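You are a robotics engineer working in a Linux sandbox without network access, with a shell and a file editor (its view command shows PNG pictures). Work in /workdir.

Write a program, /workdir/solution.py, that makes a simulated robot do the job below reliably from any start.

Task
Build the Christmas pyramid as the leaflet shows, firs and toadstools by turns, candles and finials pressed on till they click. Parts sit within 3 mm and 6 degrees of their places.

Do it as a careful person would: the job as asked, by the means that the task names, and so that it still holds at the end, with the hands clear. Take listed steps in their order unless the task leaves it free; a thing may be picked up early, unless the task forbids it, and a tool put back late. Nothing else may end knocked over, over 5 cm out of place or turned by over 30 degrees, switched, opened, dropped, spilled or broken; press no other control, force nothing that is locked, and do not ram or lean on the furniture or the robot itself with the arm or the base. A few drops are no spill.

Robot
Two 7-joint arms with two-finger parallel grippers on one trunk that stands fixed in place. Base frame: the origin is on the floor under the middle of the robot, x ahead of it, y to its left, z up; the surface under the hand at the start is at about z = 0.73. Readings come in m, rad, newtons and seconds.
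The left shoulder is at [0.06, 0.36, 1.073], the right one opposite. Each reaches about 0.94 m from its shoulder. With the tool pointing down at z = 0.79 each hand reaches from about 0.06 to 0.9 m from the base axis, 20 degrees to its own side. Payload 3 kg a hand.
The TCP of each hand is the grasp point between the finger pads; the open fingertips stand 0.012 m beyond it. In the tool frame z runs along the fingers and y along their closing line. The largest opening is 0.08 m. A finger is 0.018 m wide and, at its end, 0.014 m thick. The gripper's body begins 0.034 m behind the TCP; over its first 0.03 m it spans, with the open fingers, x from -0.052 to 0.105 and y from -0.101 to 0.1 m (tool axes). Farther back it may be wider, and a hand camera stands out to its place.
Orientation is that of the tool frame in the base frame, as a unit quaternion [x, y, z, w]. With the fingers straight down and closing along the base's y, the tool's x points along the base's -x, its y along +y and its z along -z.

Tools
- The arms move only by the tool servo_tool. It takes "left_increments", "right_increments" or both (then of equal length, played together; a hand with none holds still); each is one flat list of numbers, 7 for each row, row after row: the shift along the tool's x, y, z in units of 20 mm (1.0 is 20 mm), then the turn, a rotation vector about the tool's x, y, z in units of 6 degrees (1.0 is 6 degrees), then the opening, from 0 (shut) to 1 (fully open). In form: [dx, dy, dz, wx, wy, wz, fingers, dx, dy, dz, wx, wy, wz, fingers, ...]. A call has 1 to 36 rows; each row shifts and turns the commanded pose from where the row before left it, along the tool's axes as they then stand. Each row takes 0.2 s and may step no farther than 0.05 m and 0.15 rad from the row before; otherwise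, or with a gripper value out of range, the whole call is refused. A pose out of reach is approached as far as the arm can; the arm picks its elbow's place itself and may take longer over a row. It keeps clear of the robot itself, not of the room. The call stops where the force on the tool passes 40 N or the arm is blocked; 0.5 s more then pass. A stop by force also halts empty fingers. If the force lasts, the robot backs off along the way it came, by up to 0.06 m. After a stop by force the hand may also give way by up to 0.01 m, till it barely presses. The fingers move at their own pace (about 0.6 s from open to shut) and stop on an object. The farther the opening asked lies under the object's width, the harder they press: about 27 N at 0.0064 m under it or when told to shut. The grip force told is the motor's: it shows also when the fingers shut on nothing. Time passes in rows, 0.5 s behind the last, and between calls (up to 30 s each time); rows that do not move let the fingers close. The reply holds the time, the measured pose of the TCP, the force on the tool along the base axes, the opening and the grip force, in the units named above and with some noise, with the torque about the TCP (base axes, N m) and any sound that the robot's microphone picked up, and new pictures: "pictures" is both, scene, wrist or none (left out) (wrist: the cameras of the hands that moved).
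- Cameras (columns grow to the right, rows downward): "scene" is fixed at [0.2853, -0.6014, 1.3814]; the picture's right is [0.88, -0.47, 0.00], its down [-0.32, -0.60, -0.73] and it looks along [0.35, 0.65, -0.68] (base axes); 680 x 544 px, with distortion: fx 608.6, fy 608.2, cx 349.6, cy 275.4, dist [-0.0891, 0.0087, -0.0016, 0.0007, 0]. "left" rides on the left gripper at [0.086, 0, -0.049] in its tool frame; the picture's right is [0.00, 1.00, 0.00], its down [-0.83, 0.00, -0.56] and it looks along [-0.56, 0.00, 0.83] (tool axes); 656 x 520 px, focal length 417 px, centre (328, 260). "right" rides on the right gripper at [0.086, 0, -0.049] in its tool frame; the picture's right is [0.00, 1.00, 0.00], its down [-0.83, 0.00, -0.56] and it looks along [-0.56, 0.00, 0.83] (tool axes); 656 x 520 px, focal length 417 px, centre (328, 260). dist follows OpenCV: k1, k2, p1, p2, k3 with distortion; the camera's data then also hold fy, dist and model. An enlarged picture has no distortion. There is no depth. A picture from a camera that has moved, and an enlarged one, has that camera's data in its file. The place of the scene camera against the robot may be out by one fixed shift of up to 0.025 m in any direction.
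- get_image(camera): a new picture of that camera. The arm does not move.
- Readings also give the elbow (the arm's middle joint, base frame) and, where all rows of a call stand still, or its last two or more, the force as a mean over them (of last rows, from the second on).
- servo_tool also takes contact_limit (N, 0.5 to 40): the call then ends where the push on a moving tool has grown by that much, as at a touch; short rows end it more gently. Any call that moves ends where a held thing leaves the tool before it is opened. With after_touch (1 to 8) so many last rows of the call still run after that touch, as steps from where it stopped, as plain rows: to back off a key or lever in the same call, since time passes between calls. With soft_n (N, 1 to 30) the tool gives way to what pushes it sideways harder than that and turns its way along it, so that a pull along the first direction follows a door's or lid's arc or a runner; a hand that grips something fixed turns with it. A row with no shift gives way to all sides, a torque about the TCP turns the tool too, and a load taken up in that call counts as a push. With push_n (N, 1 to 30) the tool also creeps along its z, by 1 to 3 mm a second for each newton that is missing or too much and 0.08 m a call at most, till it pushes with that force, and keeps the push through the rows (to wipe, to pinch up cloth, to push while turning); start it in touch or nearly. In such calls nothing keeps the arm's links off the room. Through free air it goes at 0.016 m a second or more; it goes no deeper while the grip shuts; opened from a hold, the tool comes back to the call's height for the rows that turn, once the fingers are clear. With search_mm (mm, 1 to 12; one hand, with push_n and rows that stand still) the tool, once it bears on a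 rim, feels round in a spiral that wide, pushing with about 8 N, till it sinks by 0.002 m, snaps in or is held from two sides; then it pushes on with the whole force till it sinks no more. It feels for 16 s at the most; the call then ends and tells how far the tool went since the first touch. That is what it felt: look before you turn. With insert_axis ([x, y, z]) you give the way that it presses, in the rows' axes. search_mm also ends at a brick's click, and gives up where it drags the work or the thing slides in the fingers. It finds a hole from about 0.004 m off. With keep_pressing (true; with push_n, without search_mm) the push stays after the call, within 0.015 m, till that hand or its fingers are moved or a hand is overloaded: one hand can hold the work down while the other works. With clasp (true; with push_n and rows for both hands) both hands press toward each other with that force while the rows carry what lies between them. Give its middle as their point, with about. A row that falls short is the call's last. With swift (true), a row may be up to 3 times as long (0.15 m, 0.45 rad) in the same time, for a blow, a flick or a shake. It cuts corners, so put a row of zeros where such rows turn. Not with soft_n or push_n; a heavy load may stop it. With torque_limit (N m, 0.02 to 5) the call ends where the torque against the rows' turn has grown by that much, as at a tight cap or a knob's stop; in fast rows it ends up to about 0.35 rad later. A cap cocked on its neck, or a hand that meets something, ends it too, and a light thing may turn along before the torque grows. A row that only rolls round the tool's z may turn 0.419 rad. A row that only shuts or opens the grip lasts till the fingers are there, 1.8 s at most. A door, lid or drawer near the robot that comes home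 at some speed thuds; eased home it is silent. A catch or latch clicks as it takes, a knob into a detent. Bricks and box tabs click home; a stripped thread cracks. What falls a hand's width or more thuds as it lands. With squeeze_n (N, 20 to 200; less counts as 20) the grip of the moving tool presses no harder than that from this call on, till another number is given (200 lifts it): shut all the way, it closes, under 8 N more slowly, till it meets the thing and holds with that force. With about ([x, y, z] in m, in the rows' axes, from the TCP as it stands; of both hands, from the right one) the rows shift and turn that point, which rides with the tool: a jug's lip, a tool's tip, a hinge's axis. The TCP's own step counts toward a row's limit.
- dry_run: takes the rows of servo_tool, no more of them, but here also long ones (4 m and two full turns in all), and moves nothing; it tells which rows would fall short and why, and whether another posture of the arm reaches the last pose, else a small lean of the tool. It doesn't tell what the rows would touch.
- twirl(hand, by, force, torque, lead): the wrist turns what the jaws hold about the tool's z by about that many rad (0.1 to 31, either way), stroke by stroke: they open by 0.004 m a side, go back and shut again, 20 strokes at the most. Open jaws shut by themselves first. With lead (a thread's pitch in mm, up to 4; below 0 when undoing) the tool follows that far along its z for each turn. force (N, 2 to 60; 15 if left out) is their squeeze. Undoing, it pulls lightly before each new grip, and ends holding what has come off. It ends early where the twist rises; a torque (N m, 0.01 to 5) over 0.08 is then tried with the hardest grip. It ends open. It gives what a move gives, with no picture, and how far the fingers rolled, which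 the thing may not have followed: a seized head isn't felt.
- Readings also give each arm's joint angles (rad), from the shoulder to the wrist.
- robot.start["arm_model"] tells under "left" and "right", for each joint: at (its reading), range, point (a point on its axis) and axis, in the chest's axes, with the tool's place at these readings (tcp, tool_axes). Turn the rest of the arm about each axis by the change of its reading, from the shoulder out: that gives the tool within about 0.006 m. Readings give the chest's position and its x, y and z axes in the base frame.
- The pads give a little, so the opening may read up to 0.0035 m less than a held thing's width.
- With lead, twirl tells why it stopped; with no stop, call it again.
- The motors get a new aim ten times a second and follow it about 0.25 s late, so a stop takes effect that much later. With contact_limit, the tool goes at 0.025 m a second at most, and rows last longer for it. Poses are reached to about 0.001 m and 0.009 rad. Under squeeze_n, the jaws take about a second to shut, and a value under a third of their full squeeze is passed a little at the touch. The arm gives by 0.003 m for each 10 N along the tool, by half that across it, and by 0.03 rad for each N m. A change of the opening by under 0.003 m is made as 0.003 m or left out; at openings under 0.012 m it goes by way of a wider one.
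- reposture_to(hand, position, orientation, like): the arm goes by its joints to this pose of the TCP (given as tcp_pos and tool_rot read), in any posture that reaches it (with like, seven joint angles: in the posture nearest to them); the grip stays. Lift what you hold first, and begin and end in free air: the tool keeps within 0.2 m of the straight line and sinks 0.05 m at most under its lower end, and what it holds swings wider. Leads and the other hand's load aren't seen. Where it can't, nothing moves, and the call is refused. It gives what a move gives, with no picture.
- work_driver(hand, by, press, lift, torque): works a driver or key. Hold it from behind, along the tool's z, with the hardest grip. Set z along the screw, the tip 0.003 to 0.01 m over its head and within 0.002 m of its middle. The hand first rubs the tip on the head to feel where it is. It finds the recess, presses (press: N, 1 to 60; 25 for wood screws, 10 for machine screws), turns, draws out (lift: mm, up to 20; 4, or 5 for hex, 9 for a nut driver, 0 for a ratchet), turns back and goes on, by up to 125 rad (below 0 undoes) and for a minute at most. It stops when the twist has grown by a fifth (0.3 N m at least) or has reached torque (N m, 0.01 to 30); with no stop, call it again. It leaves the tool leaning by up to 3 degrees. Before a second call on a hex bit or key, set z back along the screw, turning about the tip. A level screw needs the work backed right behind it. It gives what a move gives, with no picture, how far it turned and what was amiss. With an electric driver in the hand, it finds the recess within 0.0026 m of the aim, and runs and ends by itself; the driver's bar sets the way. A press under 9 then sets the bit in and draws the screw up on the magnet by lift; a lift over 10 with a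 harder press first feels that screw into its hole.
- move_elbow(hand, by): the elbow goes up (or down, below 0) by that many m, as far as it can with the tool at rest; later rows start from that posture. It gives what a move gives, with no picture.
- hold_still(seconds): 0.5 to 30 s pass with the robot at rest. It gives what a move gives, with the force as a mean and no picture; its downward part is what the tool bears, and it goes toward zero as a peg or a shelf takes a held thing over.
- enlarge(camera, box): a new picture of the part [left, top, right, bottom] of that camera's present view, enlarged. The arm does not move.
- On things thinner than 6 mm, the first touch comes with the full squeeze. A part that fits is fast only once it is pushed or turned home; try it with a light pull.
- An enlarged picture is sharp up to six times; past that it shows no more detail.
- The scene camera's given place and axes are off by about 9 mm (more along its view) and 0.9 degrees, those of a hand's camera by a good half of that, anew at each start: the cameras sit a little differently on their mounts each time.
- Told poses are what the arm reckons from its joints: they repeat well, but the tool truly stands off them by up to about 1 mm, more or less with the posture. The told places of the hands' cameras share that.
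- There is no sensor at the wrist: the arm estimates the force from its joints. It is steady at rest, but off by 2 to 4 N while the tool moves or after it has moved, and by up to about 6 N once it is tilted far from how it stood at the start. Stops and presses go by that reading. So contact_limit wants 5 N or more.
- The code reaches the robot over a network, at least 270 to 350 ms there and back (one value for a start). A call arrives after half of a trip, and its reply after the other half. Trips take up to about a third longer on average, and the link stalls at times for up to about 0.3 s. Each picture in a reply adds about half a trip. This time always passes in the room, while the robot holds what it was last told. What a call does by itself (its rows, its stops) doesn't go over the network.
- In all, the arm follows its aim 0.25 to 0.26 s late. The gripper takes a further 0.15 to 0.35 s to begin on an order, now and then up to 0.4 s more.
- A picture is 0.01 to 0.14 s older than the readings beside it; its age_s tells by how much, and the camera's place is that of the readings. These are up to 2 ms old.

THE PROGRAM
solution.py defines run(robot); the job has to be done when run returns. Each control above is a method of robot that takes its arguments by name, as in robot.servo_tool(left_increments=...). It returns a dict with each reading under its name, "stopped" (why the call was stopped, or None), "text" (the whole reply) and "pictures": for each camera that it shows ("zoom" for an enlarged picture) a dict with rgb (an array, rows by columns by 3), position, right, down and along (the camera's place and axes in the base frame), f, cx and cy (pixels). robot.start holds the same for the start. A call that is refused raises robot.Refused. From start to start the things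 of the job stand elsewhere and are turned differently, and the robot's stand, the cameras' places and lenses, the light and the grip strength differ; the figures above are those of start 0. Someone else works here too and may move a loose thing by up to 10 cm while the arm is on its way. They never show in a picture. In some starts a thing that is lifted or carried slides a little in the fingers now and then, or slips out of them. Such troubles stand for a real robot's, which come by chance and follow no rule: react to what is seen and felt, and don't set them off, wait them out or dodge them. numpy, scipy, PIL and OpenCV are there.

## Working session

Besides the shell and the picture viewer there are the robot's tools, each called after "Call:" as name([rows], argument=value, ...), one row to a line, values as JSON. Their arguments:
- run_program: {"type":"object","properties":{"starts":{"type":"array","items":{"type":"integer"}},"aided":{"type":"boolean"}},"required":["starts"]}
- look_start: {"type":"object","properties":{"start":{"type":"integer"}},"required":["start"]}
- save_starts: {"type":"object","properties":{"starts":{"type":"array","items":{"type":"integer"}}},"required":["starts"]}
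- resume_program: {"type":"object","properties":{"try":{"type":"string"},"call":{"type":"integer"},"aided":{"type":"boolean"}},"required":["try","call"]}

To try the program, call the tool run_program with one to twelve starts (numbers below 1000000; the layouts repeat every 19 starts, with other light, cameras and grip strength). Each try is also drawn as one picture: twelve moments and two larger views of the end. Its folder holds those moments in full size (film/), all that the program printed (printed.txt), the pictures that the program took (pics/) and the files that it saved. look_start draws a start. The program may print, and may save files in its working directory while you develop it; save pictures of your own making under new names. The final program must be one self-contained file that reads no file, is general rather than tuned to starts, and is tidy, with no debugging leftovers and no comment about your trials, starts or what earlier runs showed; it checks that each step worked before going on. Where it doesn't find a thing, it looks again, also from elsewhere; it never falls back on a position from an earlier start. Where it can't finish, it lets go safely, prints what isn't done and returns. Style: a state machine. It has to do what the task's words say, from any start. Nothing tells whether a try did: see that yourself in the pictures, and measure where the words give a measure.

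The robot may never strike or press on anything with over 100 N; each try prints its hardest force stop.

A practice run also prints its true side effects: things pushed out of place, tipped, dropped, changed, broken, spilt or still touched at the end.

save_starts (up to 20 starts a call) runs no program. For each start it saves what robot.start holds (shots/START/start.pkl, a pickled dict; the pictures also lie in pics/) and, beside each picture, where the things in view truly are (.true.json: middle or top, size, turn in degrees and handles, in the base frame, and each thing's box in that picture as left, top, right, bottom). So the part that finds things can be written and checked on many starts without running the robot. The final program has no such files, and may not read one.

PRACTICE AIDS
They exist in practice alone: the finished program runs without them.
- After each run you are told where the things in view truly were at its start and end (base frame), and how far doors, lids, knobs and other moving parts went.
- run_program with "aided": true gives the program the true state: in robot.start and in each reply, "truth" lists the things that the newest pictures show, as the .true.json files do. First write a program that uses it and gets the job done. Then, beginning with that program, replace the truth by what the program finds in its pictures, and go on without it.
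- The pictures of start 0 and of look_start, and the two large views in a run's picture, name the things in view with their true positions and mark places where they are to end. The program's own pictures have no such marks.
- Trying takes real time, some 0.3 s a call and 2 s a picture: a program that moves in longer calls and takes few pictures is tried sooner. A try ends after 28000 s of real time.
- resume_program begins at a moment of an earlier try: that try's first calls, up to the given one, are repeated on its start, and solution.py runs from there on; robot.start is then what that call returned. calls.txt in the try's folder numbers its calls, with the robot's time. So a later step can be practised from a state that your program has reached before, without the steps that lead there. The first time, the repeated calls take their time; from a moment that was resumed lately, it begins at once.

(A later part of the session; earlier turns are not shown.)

```bash
cd /workdir && cat src/d_find.py
```

```text
# ------------------------------------------------------------------ finding things

class Thing(Body):
    """A part at a pose. Once it is built in, slot is its place on the pyramid."""

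    def __init__(self, kind, at):
        super().__init__(kind.shape, at)
        self.kind, self.slot, self.score = kind, None, 0.0
        self.failures = collections.Counter()

    @property
    def heart(self):
        return apply(self.pose, self.kind.heart)

    @property
    def balls(self):
        return carried(self.pose, self.kind.balls)

    @property
    def upright(self):
        return self.pose[2, 2] > math.cos(12 * DEG)


class Ground:
    """The table as a grid: where it is, where the boards lie on it, and how high it is everywhere."""

    CELL, CORNER, CELLS = 2.5 * MM, np.array([0.3, -0.8]), (360, 700)
    BOARD_SIZE, HOLDER_HEIGHT = np.array([0.27, 0.24, 0.01]), 14 * MM

    def __init__(self, views):
        self.points = np.dstack([*(np.mgrid[:self.CELLS[0], :self.CELLS[1]] * self.CELL + self.CORNER[:, None, None]),
                                 np.full(self.CELLS, TABLE_TOP)])
        green = cv2.morphologyEx(np.uint8(self.looks(views, 0, [])[..., TABLE] > 0.45), cv2.MORPH_OPEN, np.ones((4, 4)))
        _, labels, stats, _ = cv2.connectedComponentsWithStats(green)
        cells = np.argwhere(green & (stats[labels, cv2.CC_STAT_AREA] * self.CELL ** 2 > 30e-4))
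        if not len(cells):
            raise Trouble("the table is not in view")
        self.table, self.boards = np.zeros((2, *self.CELLS), np.uint8)
        cv2.fillConvexPoly(self.table, cv2.convexHull(cells[:, ::-1].astype(np.int32)), 1)
        looks = self.looks(views, self.BOARD_SIZE[2], [])
        for _ in range(2):
            self.add_board(np.where(self.boards, -1, looks[..., BOARD] - looks[..., TABLE] - 0.5 * (self.table == 0)))
        self.points[..., 2] += self.boards * self.BOARD_SIZE[2]
        self.ceiling = cv2.dilate(self.points[..., 2].copy(), np.ones((3, 3)))
        self.inland = cv2.distanceTransform(self.table, cv2.DIST_L2, 5) * self.CELL

    def looks(self, views, lift, bodies):
        """For each cell, how likely each colour is there, as a mean of the views that show it."""
        votes, seen = np.zeros((*self.CELLS, 8), np.float32), np.zeros((*self.CELLS, 1), np.float32)
        for view in views:
            pixels = view.project(self.points + UP * lift).astype(np.float32)
            shown = cv2.remap(view.uncovered(bodies), pixels, None, cv2.INTER_NEAREST)[..., None]
            votes += shown * cv2.remap(view.colours, pixels, None, cv2.INTER_NEAREST)
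            seen += shown
        return votes / np.maximum(seen, 1)

    def add_board(self, blue):
        size, best = tuple(np.round(self.BOARD_SIZE[1::-1] / self.CELL).astype(int)), (0.2, None)
        for angle in np.arange(-20, 20.1, 1.0):
            turning = cv2.getRotationMatrix2D((self.CELLS[1] / 2, self.CELLS[0] / 2), angle, 1)
            means = cv2.blur(cv2.warpAffine(blue.astype(np.float32), turning, self.CELLS[::-1]), size)
            _, score, _, place = cv2.minMaxLoc(means)
            if score > best[0]:
                corners = cv2.boxPoints((tuple(np.subtract(place, 0.5)), tuple(map(float, np.subtract(size, 1))), 0))
                best = score, cv2.transform(corners[None], cv2.invertAffineTransform(turning))
        if best[1] is not None:
            cv2.fillConvexPoly(self.boards, np.round(best[1] * 16).astype(np.int32), 1, shift=4)

    def add_holders(self, views, things):
        """Raises the ceiling over the wooden rails and holders that are fixed to the boards."""
        wood = np.uint8(self.looks(views, 8 * MM, things)[..., WOOD] > 0.6) & self.boards
        for thing in things:
            if thing.kind in (CANDLE, PILLAR, VANE) and thing.upright:
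                wood[norm(self.points[..., :2] - thing.pose[:2, 3]) < 11 * MM] = 1
        wood = cv2.dilate(cv2.morphologyEx(wood & self.boards, cv2.MORPH_OPEN, np.ones((2, 2))), np.ones((3, 3)))
        self.ceiling[wood > 0] = TABLE_TOP + self.BOARD_SIZE[2] + self.HOLDER_HEIGHT

    def spots(self, pitch, near=None, within=0.0):
        """Points on the table and the boards at about that pitch; all of them, or those near a point."""
        step = max(1, round(pitch / self.CELL))
        points = self.points[::step, ::step][self.table[::step, ::step] > 0]
        return points if near is None else points[norm(points[:, :2] - near[:2]) < within]

    def flat(self, points):
        """How far each point is from the nearest step or edge."""
        steps = cv2.morphologyEx(np.float32(self.ceiling), cv2.MORPH_GRADIENT, np.ones((3, 3))) > MM
        return self.read(cv2.distanceTransform(self.table & ~steps, cv2.DIST_L2, 5), points) * self.CELL

    def read(self, grid, points):
        cells = np.clip(np.round((points[..., :2] - self.CORNER) / self.CELL), 0, np.array(self.CELLS) - 1).astype(int)
        return grid[cells[..., 0], cells[..., 1]]

    def gap(self, sets):
        """For each set of balls, its least gap to the table or a board."""
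        return np.min(sets[..., 2] - sets[..., 3] - self.read(self.ceiling, sets), -1)


def resting(kind, tilt, lift=0.0):
    """The pose in which the kind rests on a level at height 0, tilted toward x, with its heart over the origin."""
    tilted = pose(rot=turn((0, tilt, 0)))
    heart = apply(tilted, kind.heart)
    return shifted(tilted, (-heart[0], -heart[1], lift - apply(tilted, kind.shape.corners)[:, 2].min()))


def spun(angles, poses=np.eye(4), at=np.zeros(3)):
    """The poses turned about the upright through the origin by each of the angles, then shifted."""
    out = np.tile(np.eye(4), np.shape(angles) + (1, 1))
    out[..., 0, 0] = out[..., 1, 1] = np.cos(angles)
    out[..., 1, 0], out[..., 0, 1] = np.sin(angles), -np.sin(angles)
    out[..., :3, 3] = at
    return out @ poses


class Search:
    """Looks for things of one kind in some views: colours suggest poses, and edges confirm them."""

    def __init__(self, kind, views, known):
        self.kind, self.views, self.known = kind, views, list(known)
        self.rng = np.random.default_rng(0)
        self.pitch = max(3 * MM, kind.size / 16)
        self.masks = [view.uncovered(known) for view in views]

    def votes(self, poses, count):
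        """How far the views agree with the kind's colours at each pose, and how much of it they show."""
        skin = self.kind.skin[:count]
        points = skin[:, :3] @ np.swapaxes(poses[:, :3, :3], 1, 2) + poses[:, None, :3, 3]
        normals = skin[:, 3:6] @ np.swapaxes(poses[:, :3, :3], 1, 2)
        agreed, shown = np.zeros((2, len(poses)))
        for view, mask in zip(self.views, self.masks):
            near = np.flatnonzero(view.inside(view.project(poses[:, :3, 3]), -200))
            facing = np.sum(normals[near] * (view.eye - points[near]), 2) > 0
            weights = view.lookup(mask, points[near]) * facing / np.maximum(facing.sum(1, keepdims=True), 1)
            odds = np.maximum(view.lookup(view.colours, points[near], skin[:, 6].astype(int)),
                              view.lookup(view.colours, points[near], self.kind.mark) / 2)
            agreed[near] += np.sum(weights * odds, 1)
            shown[near] += weights.sum(1)
        return agreed, shown

    def evidence(self, poses, count):
        agreed, shown = self.votes(poses, count)
        return (agreed - 0.5 * shown) / np.sqrt(shown + 0.5)

    def guesses(self, spots, rests):
        """Poses at the spots of the ground, for each way that the kind can rest, the likeliest first."""
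        kind, found = self.kind, []
        marks = [cv2.dilate(view.colours[..., kind.mark] * mask, np.ones((5, 5), np.uint8))
                 for view, mask in zip(self.views, self.masks)]
        for tilt, lift in rests:
            rest = resting(kind, tilt, lift)
            hearts = spots + apply(rest, kind.heart)
            votes = sum(view.lookup(mark, hearts) - 0.45 * view.lookup(mask, hearts)
                        for view, mark, mask in zip(self.views, marks, self.masks))
            best = np.argsort(-votes)[:1200 if tilt else 2500]
            span = 2 * math.pi if tilt else kind.period
            angles = np.arange(-span / 2, span / 2, min(0.3, 2.5 * self.pitch / kind.size)) if span else np.zeros(1)
            at = spots[best[votes[best] > 0.2]]
            found.append(spun(np.tile(angles, len(at)), rest, np.repeat(at, len(angles), 0)))
        poses = np.vstack(found)
        for count, keep in ((12, 4000), (70, 1500)):
            poses = poses[np.argsort(-self.evidence(poses, count))[:keep]]
        return poses

    def sharpen(self, start):
        """Shifts and turns a pose to where the colours agree best."""
        for spread in (1, 0.6, 0.35):
            heart = apply(start, self.kind.heart)
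            steps = self.rng.normal(size=(120, 4)) * spread * self.pitch * (1, 1, 0.1, 2.5 / self.kind.size)
            best = steps[np.argsort(-self.evidence(spun(steps[:, 3], shifted(start, -heart), heart + steps[:, :3]),
                                                   160))[:12]].mean(0)
            start = spun(best[3], shifted(start, -heart), heart + best[:3])
        return start

    def confirm(self, start, rough=False):
        """The thing fitted to the edges from that pose on, with a score from 0 to 1."""
        kind, thing = self.kind, Thing(self.kind, start)
        shown = [np.mean(view.lookup(mask, apply(start, kind.skin[:40, :3]))) / norm(view.eye - thing.heart)
                 for view, mask in zip(self.views, self.masks)]
        views = [self.views[k] for k in np.argsort(shown)[:-5:-1] if shown[k] > 0.3 * max(shown)]

        def fit(reach):
            leaning = {FOOT: 0.3, LEAFLET: 1, BEAM: 10}.get(kind, 4)
            play = Play(pose(thing.heart), (4, 4, 3 if len(views) > 1 else 1), (leaning, leaning, 10))
            return Fit([(thing, view) for view in views], [([thing], play)], self.known, reach).quality(thing)

        if not views:
            return thing
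        if kind in (FOOT, TURNTABLE) and rough:
            steps = np.mgrid[-8:9, -8:9, :1].reshape(3, -1).T * kind.size / 35
            poses = shifted(np.tile(start, (len(steps), 1, 1)), steps)
            thing.pose = poses[np.argmax(edge_scores(thing, views, poses, self.known, blur=2.5))]
            fit(self.pitch)
            turned = [thing.pose @ spin(angle) for angle in np.arange(0, kind.period, 6 * DEG)]
            thing.pose = max(turned, key=lambda at: edge_scores(Body(kind.shape, at), views[:2], at[None], blur=2)[0])
        tried, first = [], thing.pose
        for roll in (0, 0.55, -0.55, math.pi / 2) if kind is BEAM and rough else (0,):
            thing.pose = first @ pose(kind.heart, turn((roll, 0, 0))) @ pose(-kind.heart)
            fit(1.5 * self.pitch)
            tried.append((fit(1.5 * MM), thing.pose))
            if tried[-1][0] > 0.85:
                break
        quality, thing.pose = max(tried, key=lambda item: item[0])
        agreed, shown = self.votes(thing.pose[None], 200)
        thing.score = quality * min(1.0, agreed[0] / (shown[0] + 0.05) / 0.7)
        return thing

    def best(self, spots, rests, least=0.55):
        """The best confirmed thing that stands clear of the known ones, or None."""
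        poses, found = self.guesses(spots, rests), []
        hearts = poses[:, :3, :3] @ self.kind.heart + poses[:, :3, 3]
        ways = poses[:, :3, 0 if self.kind in (BEAM, LEAFLET) else 2]
        fresh = self.evidence(poses, 70) > 0
        while fresh.any() and len(found) < 8:
            k = np.argmax(fresh)
            alike = ways @ ways[k] if self.kind is not BEAM else np.abs(ways @ ways[k])
            fresh &= (norm(hearts - hearts[k]) > 3.5 * self.pitch) | (alike < 0.85)
            thing = self.confirm(self.sharpen(poses[k]), rough=True)
            if any(ball_gap(thing.balls[None], other.balls)[0] < -14 * MM for other in self.known):
                thing.score = 0.0
            found.append(thing)
            if thing.score > 0.9 - 0.04 * len(found) and (self.kind is not FINIAL or len(found) > 3):
                break
        best = max(found, key=lambda item: item.score, default=None)
        return best if best and best.score > least else None


def refit(thing, view, others, poses, play):
    """Fits a thing that is most likely at its pose, but may be at one of the other poses; gives the quality."""
    scores = edge_scores(thing, [view], poses, others, blur=2)
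    ends = poses[:, :3, :3] @ (thing.shape.corners[[0, -1]]).T + poses[:, :3, 3:]
    starts, tried = [thing.pose], []
    for _ in range(2):
        best = np.argmax(scores)
        starts.append(poses[best])
        scores[np.abs(ends - ends[best]).max((1, 2)) < 4 * MM] = -1
    for bonus, thing.pose in zip((0.04, 0, 0), starts):
        quality = Fit([(thing, view)], [([thing], play)], others, 2.5 * MM).quality(thing)
        tried.append((quality + bonus, quality, thing.pose))
    _, quality, thing.pose = max(tried, key=lambda item: item[0])
    return quality


class Slot:
    """A place for a part: a point, in mm, of the part that holds it."""

    def __init__(self, holder, point, number=0):
        self.holder, self.point, self.number = holder, np.multiply(point, MM), number

    @property
    def pose(self):
        return pose(apply(self.holder.pose, self.point)) @ spin(yaw_of(self.holder.pose))


class Scene:
    """What stands on the table. built lists the parts of the pyramid so far, the foot first."""

    KINDS = FOOT, LEAFLET, TURNTABLE, VANE, BEAM, PILLAR, TOADSTOOL, CANDLE, FIR, FINIAL

    def __init__(self, ground):
        self.ground, self.things, self.built = ground, [], []

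    def loose(self, kind):
        return [thing for thing in self.things if thing.kind is kind and thing not in self.built]

    def placed(self, *kinds):
        return [thing for thing in self.built if thing.kind in kinds]

    def others(self, thing):
        return [other for other in self.things if other is not thing]

    def balls(self, without=None):
        return np.vstack([np.zeros((0, 4))] + [thing.balls for thing in self.others(without)])

    def riders(self, thing):
        """A built part with all that it carries."""
        return [thing] + [rider for other in self.built[1:] if other.slot.holder is thing for rider in self.riders(other)]

    def move(self, thing, motion):
        for rider in self.riders(thing):
            rider.pose = motion @ rider.pose

    def twist(self, angle):
        turntable = self.placed(TURNTABLE)[0]
        self.move(turntable, turntable.pose @ spin(angle) @ inverse(turntable.pose))

    def forget(self, thing):
        lost = self.riders(thing)
        self.things, self.built = ([other for other in group if other not in lost] for group in (self.things, self.built))

    def missing(self):
        return [kind for kind in self.KINDS if sum(thing.kind is kind for thing in self.things) < kind.count]

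    def slots(self, kind):
        """The free places for that kind. Firs and toadstools take the turntable's seats by turns."""
        foot, sides = self.built[0], (np.array([-1, 0, 0]), np.array([1, 0, 0]))
        if kind in (FIR, TOADSTOOL):
            places = [(self.placed(TURNTABLE)[0], way * SEAT_CIRCLE + UP * DISC_TOP) for way in QUARTERS]
        elif kind is FINIAL:
            places = [(pillar, UP * (SHOULDER + BEAM_HEIGHT)) for pillar in self.placed(PILLAR)]
        elif kind is VANE:
            places = [(self.placed(TURNTABLE)[0], UP * VANE_SEAT)]
        else:
            places = [(foot, point) for point in {
                TURNTABLE: [UP * FOOT_TOP], BEAM: [UP * (SOCKET_FLOOR + SHOULDER)],
                PILLAR: [side * SOCKET_CIRCLE + UP * SOCKET_FLOOR for side in sides],
                CANDLE: [way * CUP_CIRCLE + UP * CUP_FLOOR for way in QUARTERS]}[kind]]
        slots = [Slot(holder, point, number) for number, (holder, point) in enumerate(places)]
        for thing in self.placed(FIR, TOADSTOOL) if kind in (FIR, TOADSTOOL) else ():
            slots = [slot for slot in slots if (slot.number - thing.slot.number) % 2 == (thing.kind is not kind)]
        return [slot for slot in slots
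                if all(norm(slot.pose[:3, 3] - thing.pose[:3, 3]) > 0.02 for thing in self.placed(kind))]

    def beam_target(self, over_rod):
        """Where the beam has to be, seen from above, to go over the rod's tip or over the tenons."""
        low, high = (apply(pillar.pose, UP * PILLAR_TOP * MM) for pillar in self.placed(PILLAR))
        middle = apply(self.placed(TURNTABLE)[0].pose, UP * ROD_TOP * MM) if over_rod else (low + high) / 2
        height = (low + high)[2] / 2 - (PILLAR_TOP - SHOULDER) * MM
        return pose((*middle[:2], height)) @ spin(math.atan2(high[1] - low[1], high[0] - low[0]))

    def straighten(self):
        """Sets the built parts to their exact places on the foot."""
        self.move(self.built[0], levelled(self.built[0].pose) @ inverse(self.built[0].pose))
        for thing in self.built[1:]:
            thing.pose = pose(thing.slot.pose[:3, 3]) @ spin(yaw_of(thing.pose))

    def sight(self, view):
        """Fits the pyramid to the view; tells whether it stands about where it was thought to."""
        foot, turntables = self.built[0], self.placed(TURNTABLE)
        for reach in (4 * MM, 9 * MM):
            self.straighten()
            plays = [(self.riders(pillar), Play(pillar.pose, (0.2, 0.2, 0), (0.4, 0.4, 0))) for pillar in self.placed(PILLAR)]
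            plays += [(self.riders(turntable), Play(turntable.pose, 0, (0.7, 0.7, 5))) for turntable in turntables]
            plays += [(self.built, Play(foot.pose, (4, 4, 1), (0.15, 0.15, 3)))]
            fit = Fit([(thing, view) for thing in self.built], plays, self.things, reach)
            quality = fit.quality(*self.built)
            if turntables and len(self.built) < 6 and fit.counts[turntables[0], view] > 50:
                angles = np.arange(-44, 45, 4) * DEG
                scores = [edge_scores(Body(TURNTABLE.shape, at), [view], at[None], self.others(turntables[0]), 1)[0]
                          for at in turntables[0].pose @ spun(angles)]
                if max(scores) > scores[len(angles) // 2] + 0.02:
                    self.twist(angles[np.argmax(scores)])
                    continue
            if quality > 0.6:
                break
        return quality > 0.45

    def settle(self, thing):
        """Puts a thing that stands nearly as it can rest exactly so."""
        floor = self.ground.read(self.ground.points[..., 2], thing.pose[:3, 3])
        for tilt, lift in thing.kind.rests:
            if not tilt and thing.pose[2, 2] > math.cos(3 * DEG) and abs(thing.pose[2, 3] - floor - lift) < 3 * MM:
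                middle = apply(thing.pose, thing.kind.middle)
                thing.pose = pose((*middle[:2], floor + lift)) @ spin(yaw_of(thing.pose))

    def spots(self, pitch):
        """Points on which things may lie: on the ground, on the foot and on the turntable."""
        spots = [self.ground.spots(pitch)]
        for thing in self.placed(FOOT, TURNTABLE):
            radius, top = (0.092, FOOT_TOP) if thing.kind is FOOT else (0.054, DISC_TOP)
            spots.append(self.ground.spots(pitch, thing.pose[:3, 3], radius))
            spots[-1][:, 2] = thing.pose[2, 3] + top * MM
        return np.vstack(spots)

    def take_stock(self, views, leaning=False):
        """Brings the things up to date with the views: drops those that are gone and looks for those missing."""
        for thing in list(self.things):
            search = Search(thing.kind, views, self.others(thing))
            if thing in self.things and thing.kind is not LEAFLET and search.votes(thing.pose[None], 100)[1][0] > 0.9:
                found = search.confirm(thing.pose)
                if found.score < 0.4 or thing in self.built[1:] and norm(found.heart - thing.heart) > 6 * MM:
                    self.forget(thing)
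                elif thing not in self.built[1:]:
                    self.move(thing, found.pose @ inverse(thing.pose))
                    self.settle(thing)
        for kind in self.KINDS:
            while kind in self.missing():
                search = Search(kind, views, self.things)
                leans = [(tilt * DEG, 0) for tilt in (20, 40, 60, 75, 120, 180) if leaning and kind.plug]
                found = search.best(self.spots(search.pitch), kind.rests + leans)
                if not found:
                    break
                self.settle(found)
                self.things.append(found)
```

```bash
cd /workdir && cat src/e_arm.py src/f_plan.py
```

```text
# ------------------------------------------------------------------ the arms' geometry

class Chain:
    """The joints of one arm."""

    EASY = np.array([0.0, 0.3, 0.0, 1.9, 0.0, 1.2, -0.8])

    def __init__(self, start, hand):
        model = start["arm_model"][hand]
        chest = pose(start["chest position"], Rotation.from_matrix(np.array(start["chest axes"]).T).as_matrix())
        self.zero = np.array(model["at"])
        self.low, self.high = (np.array(model["range"]) + (0.14, -0.14)).T
        self.low[3] = 0.72
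        self.points = apply(chest, model["point"])
        self.axes = unit(model["axis"]) @ chest[:3, :3].T
        self.cross = np.array([np.cross(np.eye(3), axis) for axis in self.axes])
        self.tool = chest @ pose(model["tcp"], Rotation.from_matrix(np.array(model["tool_axes"]).T).as_matrix())
        self.samples = np.random.default_rng(0).uniform((-1.2, -0.6, -0.7, 0.9, -1.9, -0.4, -3.5),
                                                        (1.2, 1.3, 0.7, 2.7, 1.9, 2.4, 1.9), (12000, 7))
        tools = self.forward(self.samples)[0]
        self.samples = self.samples[(np.abs(tools[:, 2, 3] - 0.92) < 0.25) & (tools[:, 0, 3] > 0.25)]
        self.features = self.describe(self.forward(self.samples)[0])

    @staticmethod
    def describe(tools):
        return np.hstack([tools[:, :3, 3] * 4, tools[:, :3, 0], tools[:, :3, 2]]).astype(np.float32)

    def forward(self, joints):
        """For rows of joint angles: the tool's poses, and a point and the direction of each joint's axis."""
        joints = np.atleast_2d(joints)
        moved = np.tile(np.eye(4), (len(joints), 1, 1))
        points, axes = np.empty((2, len(joints), 7, 3))
        for i, cross in enumerate(self.cross):
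            rot = moved[:, :3, :3]
            points[:, i], axes[:, i] = rot @ self.points[i] + moved[:, :3, 3], rot @ self.axes[i]
            angle = (joints[:, i] - self.zero[i])[:, None, None]
            moved[:, :3, :3] = rot @ (np.eye(3) + np.sin(angle) * cross + (1 - np.cos(angle)) * (cross @ cross))
            moved[:, :3, 3] = points[:, i] - moved[:, :3, :3] @ self.points[i]
        return moved @ self.tool, points, axes

    def solve(self, targets, seeds=None):
        """Joint angles for the tool's poses, and which were reached. From seeds, the joints move least."""
        targets = np.reshape(targets, (-1, 4, 4))
        if seeds is None:
            nearness = self.describe(targets) @ self.features.T - np.sum(self.features ** 2, 1) / 2
            joints, easing = self.samples[np.argmax(nearness, 1)], np.r_[np.full(14, 0.3), np.zeros(8)]
        else:
            joints, easing = np.array(np.broadcast_to(seeds, (len(targets), 7))), np.zeros(12)
        for ease in easing:
            tools, points, axes = self.forward(joints)
            error = np.hstack([targets[:, :3, 3] - tools[:, :3, 3],
                               np.cross(tools[:, :3, :3], targets[:, :3, :3], axis=1).sum(2) * 0.15])
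            across = np.concatenate([np.cross(axes, tools[:, None, :3, 3] - points), axes * 0.3], 2)
            free = np.where((joints <= self.low) | (joints >= self.high), 0.05, 1.0)[:, :, None]
            jacobian = np.swapaxes(across, 1, 2)
            drift = -ease * self.strain(joints)[1][:, :, None]
            step = drift + across * free @ np.linalg.solve(jacobian @ (across * free) + np.eye(6) * 1e-4,
                                                           error[:, :, None] - jacobian @ drift)
            step = step[:, :, 0] / np.maximum(1, np.abs(step).max(1) / 0.4)
            joints = np.clip(joints + step, self.low, self.high)
        return joints, norm(error) < 0.3 * MM

    def strain(self, joints):
        """How awkward postures are, and the slope of that."""
        weights = np.array([0.1, 0, 0.5, 0, 0.1, 0, 0.02])
        under, over = np.maximum(self.low + 0.35 - joints, 0), np.maximum(joints - self.high + 0.35, 0)
        cost = np.sum(weights * (joints - self.EASY) ** 2 / 2 + 4 * (under ** 2 + over ** 2) / 2, -1)
        return cost, weights * (joints - self.EASY) + 4 * (over - under)

    def links(self, joints):
        """Balls round the elbow, the forearm and the wrist."""
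        tools, points, _ = self.forward(joints)
        head = tools[:, :3, 3] - tools[:, :3, 2] * 0.205
        line = [points[:, 3] + (points[:, 5] - points[:, 3]) * share for share in np.linspace(0, 1, 7)]
        middles = np.stack(line + [(points[:, 5] + head) / 2, head], 1)
        return np.concatenate([middles, np.broadcast_to([[0.08]] * 7 + [[0.07]] * 2, (len(tools), 9, 1))], 2)


def hand_boxes(opening):
    """The +y half of a hand as rounded boxes in the tool's frame, with room to spare: middles, halves, radii."""
    o = opening / 2 / MM
    rows = np.array([(-7, 7, o + 2, o + 12, -5, 10, 3), (-8, 8, o + 5, o + 18, -14, -5, 3.5),
                     (-9, 9, o + 10, o + 24, -34, -14, 4), (-27, 27, -1, 97, -100, -39, 8),
                     (-40, 40, -1, 92, -160, -105, 10), (-51, 0, -1, 17, -80, -44, 4),
                     (40, 75, -1, 1, -82, -66, 12), (83, 91, -1, 5, -62, -54, 18)]) * MM
    low, high = rows[:, 0:6:2], rows[:, 1:6:2]
    return (low + high) / 2, (high - low) / 2, rows[:, 6]


def hand_gap(tools, opening, balls, first_box=0):
    """For each of the tool's poses, the least gap between the hand and the balls."""
    gap = np.full(len(tools), 0.1)
    if len(tools) and len(balls):
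        low, high = tools[:, :3, 3].min(0) - 0.2, tools[:, :3, 3].max(0) + 0.2
        balls = balls[np.all((balls[:, :3] > low) & (balls[:, :3] < high), 1)].astype(np.float32)
        local = (balls[:, :3] - tools[:, None, :3, 3].astype(np.float32)) @ tools[:, :3, :3].astype(np.float32)
        x, y, z = local[..., 0], np.abs(local[..., 1]), local[..., 2]
        for middle, half, radius in list(zip(*(part.astype(np.float32) for part in hand_boxes(opening))))[first_box:]:
            squares = sum(np.maximum(np.abs(v - m) - h, 0) ** 2 for v, m, h in zip((x, y, z), middle, half))
            gap = np.minimum(gap, np.min(np.sqrt(squares) - balls[:, 3], 1, initial=1) - radius)
    return gap


def hand_corners(opening):
    """Balls at the corners of the hand's boxes, in the tool's frame."""
    middles, halves, radii = hand_boxes(opening)
    signs = np.array(list(itertools.product((-1, 1), repeat=3)))
    half = np.column_stack([(middles[:, None] + halves[:, None] * signs).reshape(-1, 3), np.repeat(radii, 8)])
    return np.vstack([half, half * (1, -1, 1, 1)])


def carried(poses, balls):
    """The balls as they stand at each of the poses."""
    middles = balls[:, :3] @ np.swapaxes(poses[..., :3, :3], -1, -2) + poses[..., None, :3, 3]
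    return np.concatenate([middles, np.broadcast_to(balls[:, 3:], middles.shape[:-1] + (1,))], -1)


def ball_gap(sets, balls):
    """For each set of balls, its least gap to the other balls."""
    gap = np.full(len(sets), 0.1)
    if sets.size and len(balls):
        reach = sets[..., 3].max() + balls[:, 3].max() + 0.03
        low, high = sets[..., :3].min((0, 1)) - reach, sets[..., :3].max((0, 1)) + reach
        balls = balls[np.all((balls[:, :3] > low) & (balls[:, :3] < high), 1)]
        squares = np.sum(sets[..., :3] ** 2, -1)[..., None] + np.sum(balls[:, :3] ** 2, 1) - 2 * sets[..., :3] @ balls[:, :3].T
        gap = np.min(np.sqrt(np.maximum(squares, 0)) - balls[:, 3] - sets[..., 3:], (1, 2), initial=0.1)
    return gap


def tool_frame(bearing, tilt, camera_up=False):
    """The fingers lean by tilt from straight down toward the bearing; the camera is behind them, or else ahead."""
    way = heading(bearing)
    z = math.sin(tilt) * way - math.cos(tilt) * UP
    x = (math.cos(tilt) * way + math.sin(tilt) * UP) * (1 if camera_up else -1)
    return np.column_stack([x, np.cross(z, x), z])


# ------------------------------------------------------------------ planning

FINGER_ROOM, LETTING_GO, TRAVEL_GAP = 6 * MM, 4 * MM, 16 * MM


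class Grasp:
    """The tool's pose in a part's frame, and the part's width between the pads. Only firm ones serve for building."""

    def __init__(self, tool, width, cost=0.0, firm=True):
        self.tool, self.width, self.cost, self.firm = tool, width, cost, firm


@functools.lru_cache(maxsize=None)
def grasps(kind):
    """All the ways to hold a kind, but for the turn about its axis."""
    found = []

    def add(point, rot, *details):
        found.append(Grasp(pose(np.multiply(point, MM) - rot[:, 2] * 3 * MM, rot), *details))

    leans = [(0, False)] + list(itertools.product(np.arange(15, 140, 15) * DEG, (False, True)))
    for (rank, (height, width)), (lean, camera_up) in itertools.product(enumerate(kind.grips), leans):
        rot, cost, height = tool_frame(0, lean, camera_up), 0.4 * rank + 0.5 * lean ** 2, height / MM
        if kind is FOOT:
            for k in range(12 * (lean < 40 * DEG)):
                add(UP * (height + 4 * math.sin(lean)), tool_frame(k * 15 * DEG, lean, camera_up), width, cost)
        elif kind is BEAM:
            for along in (-60, -45, -30, 0, 30) * int(lean < 50 * DEG):
                add((along, 0, height + 5 + 4 * math.sin(lean)), rot, width, cost)
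        else:
            add((0, 0, height), rot, width, cost)
            for out in (3, 5.5) * int(lean > 20 * DEG and kind is not VANE):
                add((-out, 0, height), rot, width, cost + 0.1 * out)
    if kind is FINIAL:
        for out in (0, 3, 5.5):
            add((-out, 0, 11.5), np.array([[0, 0, 1.0], [1, 0, 0], [0, 1, 0]]), 23 * MM, 2, False)
    return [grasp for grasp in found if hand_gap(grasp.tool[None], grasp.width + 2 * FINGER_ROOM, kind.balls) > -0.5 * MM]


class Way:
    """How a hand holds a part at one place: the tool's pose, and its posture when it hovers over that by rise."""

    def __init__(self, hand, grasp, tool, room, rise, joints, cost):
        self.hand, self.grasp, self.tool, self.rise, self.joints, self.cost = hand, grasp, tool, rise, joints, cost
        self.opening = grasp.width + 2 * room


class Goal:
    """A pose to bring a part to: a slot of the pyramid, or else a free spot."""

    def __init__(self, at, slot=None, cost=0.0):
        self.pose, self.slot, self.cost = at, slot, cost


class Carry:
    """A thing, how it is picked up, and how it is set down at a goal; or, for the turntable, how far it is twisted."""

    def __init__(self, thing, pick, goal, place, later=0.0, twist=0.0):
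        self.thing, self.pick, self.goal, self.place, self.twist = thing, pick, goal, place, twist
        self.cost = pick.cost + place.cost + goal.cost + later + thing.failures[pick.hand, pick.grasp]


def cheapest(options):
    return min(filter(None, options), key=lambda option: option.cost, default=None)


class Planner:
    """Works out how the hands can take things and get about in the scene."""

    def __init__(self, scene, hands):
        self.scene, self.hands = scene, hands

    def hand_room(self, tools, opening, balls):
        """The least gap between the hand at each pose and the ground or the balls."""
        return np.minimum(self.scene.ground.gap(carried(tools, hand_corners(opening))), hand_gap(tools, opening, balls))

    def room(self, sets, balls):
        return np.minimum(self.scene.ground.gap(sets), ball_gap(sets, balls))

    def ways(self, hand, thing, at, room, before):
        """The best way for each grasp of the thing at that pose, with that room beside each pad.

        before gives the grasps to try, each with the posture from which the arm comes.
        """
        kind, balls, chain, choice = thing.kind, self.scene.balls(thing), hand.chain, list(before)
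        if norm(at[:3, 3] - chain.points[0]) > 1.03 or not choice:
            return {}
        spins = np.array([0, math.pi])
        if kind.turned:
            tilt = angle_between(UP, at[:3, 2])
            at = pose(at[:3, 3], turn(UP * math.atan2(at[1, 2], at[0, 2])) @ turn((0, tilt, 0)))
            spins = np.arange(0, 360, 15 if tilt < 0.5 else 5) * DEG
        which = np.repeat(np.arange(len(choice)), len(spins))
        widths, costs = np.array([(grasp.width, grasp.cost) for grasp in choice])[which].T
        tools = at @ spun(np.resize(spins, len(which)), np.array([grasp.tool for grasp in choice])[which])
        keep = np.flatnonzero((tools[:, 2, 2] < 0.05) & (np.abs(tools[:, 2, 1]) < (0.8 if kind is BEAM else 0.4)))
        own = carried(at, kind.balls)
        rises = np.maximum(np.max(own[:, 2] + own[:, 3]) + 35 * MM - tools[:, 2, 3], max(kind.plug + 25 * MM, 50 * MM))
        gaps = np.full(len(tools), 0.1)
        for share in (0, 0.25, 0.5, 0.75, 1):
            for width in np.unique(widths[keep]):
                same = keep[widths[keep] == width]
                raised = shifted(tools[same], np.outer(rises[same] * share, UP))
                gaps[same] = np.minimum(gaps[same], self.hand_room(raised, width + 2 * room, balls) - 4 * MM * share)
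            keep = keep[gaps[keep] > 0]
        if not len(keep):
            return {}
        low, reached = chain.solve(tools[keep])
        keep, low = keep[reached], low[reached]
        if not len(keep):
            return {}
        high, reached = chain.solve(shifted(tools[keep], np.outer(rises[keep], UP)), low)
        reached &= np.minimum(self.room(chain.links(low), balls), self.room(chain.links(high), balls)) > 5 * MM
        total = (costs[keep] / 2 + np.maximum(chain.strain(low)[0], chain.strain(high)[0])
                 + 2 * np.maximum(1 - gaps[keep] / (7 * MM), 0) ** 2 + 3 * tools[keep, 2, 1] ** 2
                 + 0.06 * norm(high - np.array(list(before.values()))[which[keep]]))
        return {choice[which[k]]: Way(hand, choice[which[k]], tools[k], room, rises[k], high[i], total[i])
                for i in np.argsort(-total) for k in [keep[i]] if reached[i]}

    def picks(self, hand, thing, at=None, choice=None):
        """The ways to pick the thing up, with less room beside the pads where there is no other. Held, it has one."""
        if hand.load is thing and at is None:
            grasp = Grasp(inverse(hand.grasp), hand.opening)
            return {grasp: Way(hand, grasp, hand.tool, 0, 0, hand.joints, 0)}
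        if at is None and any(other.load for other in self.hands):
            return {}
        at, before = thing.pose if at is None else at, dict.fromkeys(choice or grasps(thing.kind), hand.joints)
        ways = self.ways(hand, thing, at, FINGER_ROOM, before)
        if not ways or cheapest(ways.values()).cost > 1.5:
            for grasp, way in self.ways(hand, thing, at, FINGER_ROOM / 2, before).items():
                way.cost += 1
                ways[grasp] = cheapest([way, ways.get(grasp)])
        return ways

    def places(self, hand, thing, goal, picks):
        before = {grasp: way.joints for grasp, way in picks.items() if grasp.firm or not goal.slot}
        return self.ways(hand, thing, goal.pose, LETTING_GO, before)

    def direct(self, picks, goals):
        """The best way to take one of the things to one of the goals in one grasp."""
        return cheapest(Carry(thing, ways[grasp], goal, place) for (hand, thing), ways in picks.items() for goal in goals
                        for grasp, place in self.places(hand, thing, goal, ways).items())

    def relay(self, thing, picks, goals):
        """The best way to set the thing down on a free spot from which one more grasp takes it to a goal."""
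        kind, found, ends = thing.kind, [], {hand: {} for hand in self.hands}
        for hand, goal in itertools.product(self.hands, goals):
            firm = {grasp: hand.joints for grasp in grasps(kind) if grasp.firm}
            for grasp, way in self.ways(hand, thing, goal.pose, LETTING_GO, firm).items():
                ends[hand][grasp] = cheapest([way, ends[hand].get(grasp)])
        rests = [resting(kind, 0)] * (kind in (FIR, TOADSTOOL, CANDLE, FINIAL, VANE))
        if kind is not VANE:
            rests += list(spun(np.arange(8) * 45 * DEG, resting(kind, kind.rests[-1 if kind is TURNTABLE else 1][0])))
        for spot, rest in itertools.product(self.free_spots(thing), rests):
            rolls = kind in (CANDLE, PILLAR) and rest[2, 2] < 0.9
            goal = Goal(shifted(rest, spot), cost=norm(spot - thing.heart) + 2 * rolls)
            firsts = [(picks[hand, thing][grasp], way) for hand in self.hands
                      for grasp, way in self.places(hand, thing, goal, picks[hand, thing]).items()]
            seconds = [way.cost + ends[hand][grasp].cost for hand in self.hands if firsts and ends[hand]
                       for grasp, way in self.ways(hand, thing, goal.pose, FINGER_ROOM,
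                                                   dict.fromkeys(ends[hand], hand.joints)).items()]
            found += [Carry(thing, pick, goal, place, min(seconds, default=20) - 1) for pick, place in firsts]
        return cheapest(found)

    def twisting(self, angle):
        """How to turn the turntable by its rod, or None."""
        turntable, found = self.scene.placed(TURNTABLE)[0], []
        for hand in self.hands:
            for way in self.picks(hand, turntable, choice=grasps(TURNTABLE)[:1] + grasps(TURNTABLE)[1:3]).values():
                for twist in (angle, angle - math.copysign(2 * math.pi, angle)):
                    joints, balls = way.joints, self.scene.balls(turntable)
                    for tool in twist_path(way.tool, turntable, twist):
                        joints, reached = hand.chain.solve(tool, joints)
                        if not reached or self.hand_room(tool[None], way.opening, balls) < 3 * MM:
                            break
                    else:
                        found.append(Carry(turntable, way, Goal(None, cost=0.1 * abs(twist)), way, twist=twist))
        return cheapest(found)

    def next_move(self, kind):
        """The carry that best brings a part of that kind on toward its place, or None."""
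        def goals():
            return [Goal(slot.pose, slot) for slot in self.scene.slots(kind)]

        picks = {(hand, thing): self.picks(hand, thing) for hand in self.hands for thing in self.scene.loose(kind)}
        best, ends = self.direct(picks, goals()), goals()
        if kind in (FIR, TOADSTOOL) and (not best or best.cost > 2):
            for angle in np.array([1, -1, 2, -2, 3, -3, 4]) * 45 * DEG:
                self.scene.twist(angle)
                after, ends = self.direct(picks, goals()), ends + goals()
                self.scene.twist(-angle)
                if after and (not best or after.cost + (0.2 if best.twist else 1) < best.cost):
                    twist = self.twisting(angle)
                    if twist:
                        best, twist.cost = twist, after.cost
        if not best or best.cost > 4.5:
            best = cheapest([best] + [self.relay(thing, picks, ends) for thing in self.scene.loose(kind)[:2]])
        return best

    def foot_move(self):
        """How to bring the foot to a clear spot of the bare table in easy reach of both arms; None if it may stay."""
        ground, foot = self.scene.ground, self.scene.loose(FOOT)[0]
        spots = ground.spots(10 * MM, foot.pose[:3, 3], 0.2)
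        spots = spots[(ground.flat(spots) > 0.104) & (ground.read(ground.inland, spots) > 0.112) & (spots[:, 2] == TABLE_TOP)]
        room = self.elbow_room(spots, foot) - 0.096
        spots, room = spots[room > 8 * MM], room[room > 8 * MM]
        left, right = (norm(spots[:, :2] - hand.chain.points[0, :2]) for hand in self.hands)
        spot = spots[np.argmin(0.4 * left + 0.6 * right + 1.5 * np.maximum(0.04 - room, 0))] if len(spots) else foot.pose[:3, 3]
        goal = Goal(pose(spot) @ spin(-10 * DEG))
        distance, angle = apart(foot.pose, matched(foot.pose, goal.pose, False))
        if distance > 15 * MM or angle > 20 * DEG or any(hand.load for hand in self.hands):
            return self.direct({(hand, foot): self.picks(hand, foot) for hand in self.hands}, [goal])
        return None

    def elbow_room(self, spots, thing):
        """How far the spots are from all other things, seen from above."""
        balls = self.scene.balls(thing)
        return np.array([np.min(norm(balls[:, :2] - spot[:2]) - balls[:, 3], initial=1) for spot in spots])

    def free_spots(self, thing, count=4):
        """Level spots, apart from each other, with room for the thing and a hand."""
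        ground, size, chosen = self.scene.ground, thing.kind.size, []
        spots = ground.spots(15 * MM)
        spots = spots[(ground.flat(spots) > size + 12 * MM) & (ground.read(ground.inland, spots) > size + 35 * MM)
                      & (spots[:, 0] < 0.9)]
        room = self.elbow_room(spots, thing) - size
        worth = np.minimum(room, 0.08) - 0.25 * norm(spots[:, :2] - (0.3, thing.heart[1] / 2))
        for k in np.argsort(-worth):
            if room[k] > 20 * MM and len(chosen) < count and all(norm(spots[k] - spot) > 0.11 for spot in chosen):
                chosen.append(spots[k])
        return chosen

    def viewpoint(self, hand, point, bearing, tilt, distance):
        """A clear posture from which the camera looks at the point, as near as can be to the given view; or None."""
        changes = sorted(itertools.product((0, 1, -1, 2, -2), (0, 1, 2, 3, 4.5), (0, 1, 2, 3)), key=lambda c: sum(map(abs, c)))
        rots = [tool_frame(bearing + a * 15 * DEG, tilt + b * 10 * DEG) for a, b, _ in changes]
        joints, reached = hand.chain.solve([pose(point - rot @ (LENS[:3, 2] * (distance + 0.04 * c) + LENS[:3, 3]), rot)
                                            for rot, (_, _, c) in zip(rots, changes)])
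        reached &= self.clearances(hand, joints, self.scene.balls(hand.load))[1] > 25 * MM
        return joints[np.argmax(reached)] if reached.any() else None

    def clearances(self, hand, joints, balls):
        """For rows of joint angles: the tool's poses, and the least gap of the arm, the hand and its load."""
        tools = hand.chain.forward(joints)[0]
        gaps = np.minimum(self.hand_room(tools, hand.opening, balls), self.room(hand.chain.links(joints), balls))
        if hand.load:
            gaps = np.minimum(gaps, self.room(carried(tools @ hand.grasp, hand.load.kind.balls), balls))
        return tools, gaps

    def passable(self, hand, a, b, balls, ends, end_gaps):
        """Whether the arm can go straight from posture to posture. Near the route's ends, smaller gaps will do."""
        count = 3 + int(np.abs(b - a) @ (0.7, 0.7, 0.4, 0.5, 0.3, 0.3, 0.13) / 0.02)
        shares = np.linspace(0, 1, count)[:, None]
        points = hand.chain.forward(a + (b - a) * shares)[0][:, :3, 3]
        line = points[0] + (points[-1] - points[0]) * shares
        if points[:, 2].min() < line[:, 2].min() - 0.035 or norm(points - line).max() > 0.15:
            return False
        for part in np.array_split(np.arange(count), 1 + count // 10):
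            gaps = self.clearances(hand, a + (b - a) * shares[part], balls)[1]
            eased = end_gaps - 2 * MM + 0.12 * norm(points[part, None] - ends)
            if np.any(gaps < np.minimum(TRAVEL_GAP, eased.min(1))):
                return False
        return True

    def route(self, hand, goal, barred=()):
        """The postures through which the arm gets to the goal posture, or None. None of barred may be the first."""
        balls = np.vstack([self.scene.balls(hand.load)] + [other.balls() for other in self.hands if other is not hand])
        nodes = np.array([hand.joints, goal])
        tools, end_gaps = self.clearances(hand, nodes, balls)
        seeds = [hand.joints + (goal - hand.joints) * share for share in (0, 1, 0.25, 0.5, 0.75)]
        middles = hand.chain.forward(seeds)[0]
        middles[2:, :3, 3] = [blend(*tools, share)[:3, 3] for share in (0.25, 0.5, 0.75)]
        lifts = [(0, 0, 0.04), (0, 0, 0.09), (0, 0, 0.15), (-0.03, 0, 0.22), (-0.12, 0, 0.12), (-0.12, 0, 0.28)]
        nodes = np.vstack([nodes, hand.chain.solve([shifted(middles, lift) for lift in lifts], seeds * len(lifts))[0]])
        points = hand.chain.forward(nodes)[0][:, :3, 3]
        costs = 0.5 + np.abs(nodes[:, None] - nodes).max(2) + 2 * norm(points[:, None] - points)
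        costs[:, 2:][:, self.clearances(hand, nodes[2:], balls)[1] < min(TRAVEL_GAP, end_gaps.min() - 2 * MM)] = np.inf
        costs[0, [k for k, node in enumerate(nodes) if any(np.allclose(node, bar) for bar in barred)]] = np.inf
        open_edges = set()
        for _ in range(150):
            lengths, before = dijkstra(costs, indices=0, return_predecessors=True)
            if np.isinf(lengths[1]):
                break
            path = [1]
            while path[0]:
                path.insert(0, before[path[0]])
            for edge in zip(path, path[1:]):
                if edge not in open_edges and not self.passable(hand, *nodes[list(edge)], balls, points[:2], end_gaps):
                    costs[edge] = np.inf
                    break
                open_edges.add(edge)
            else:
                return nodes[path[1:]]
        return None


def twist_path(tool, turntable, angle):
    """The tool's poses as it turns the turntable."""
    axis = pose(turntable.pose[:3, 3])
    return axis @ spun(np.linspace(0, angle, 2 + int(abs(angle) / 0.3))[1:], inverse(axis) @ tool)
```

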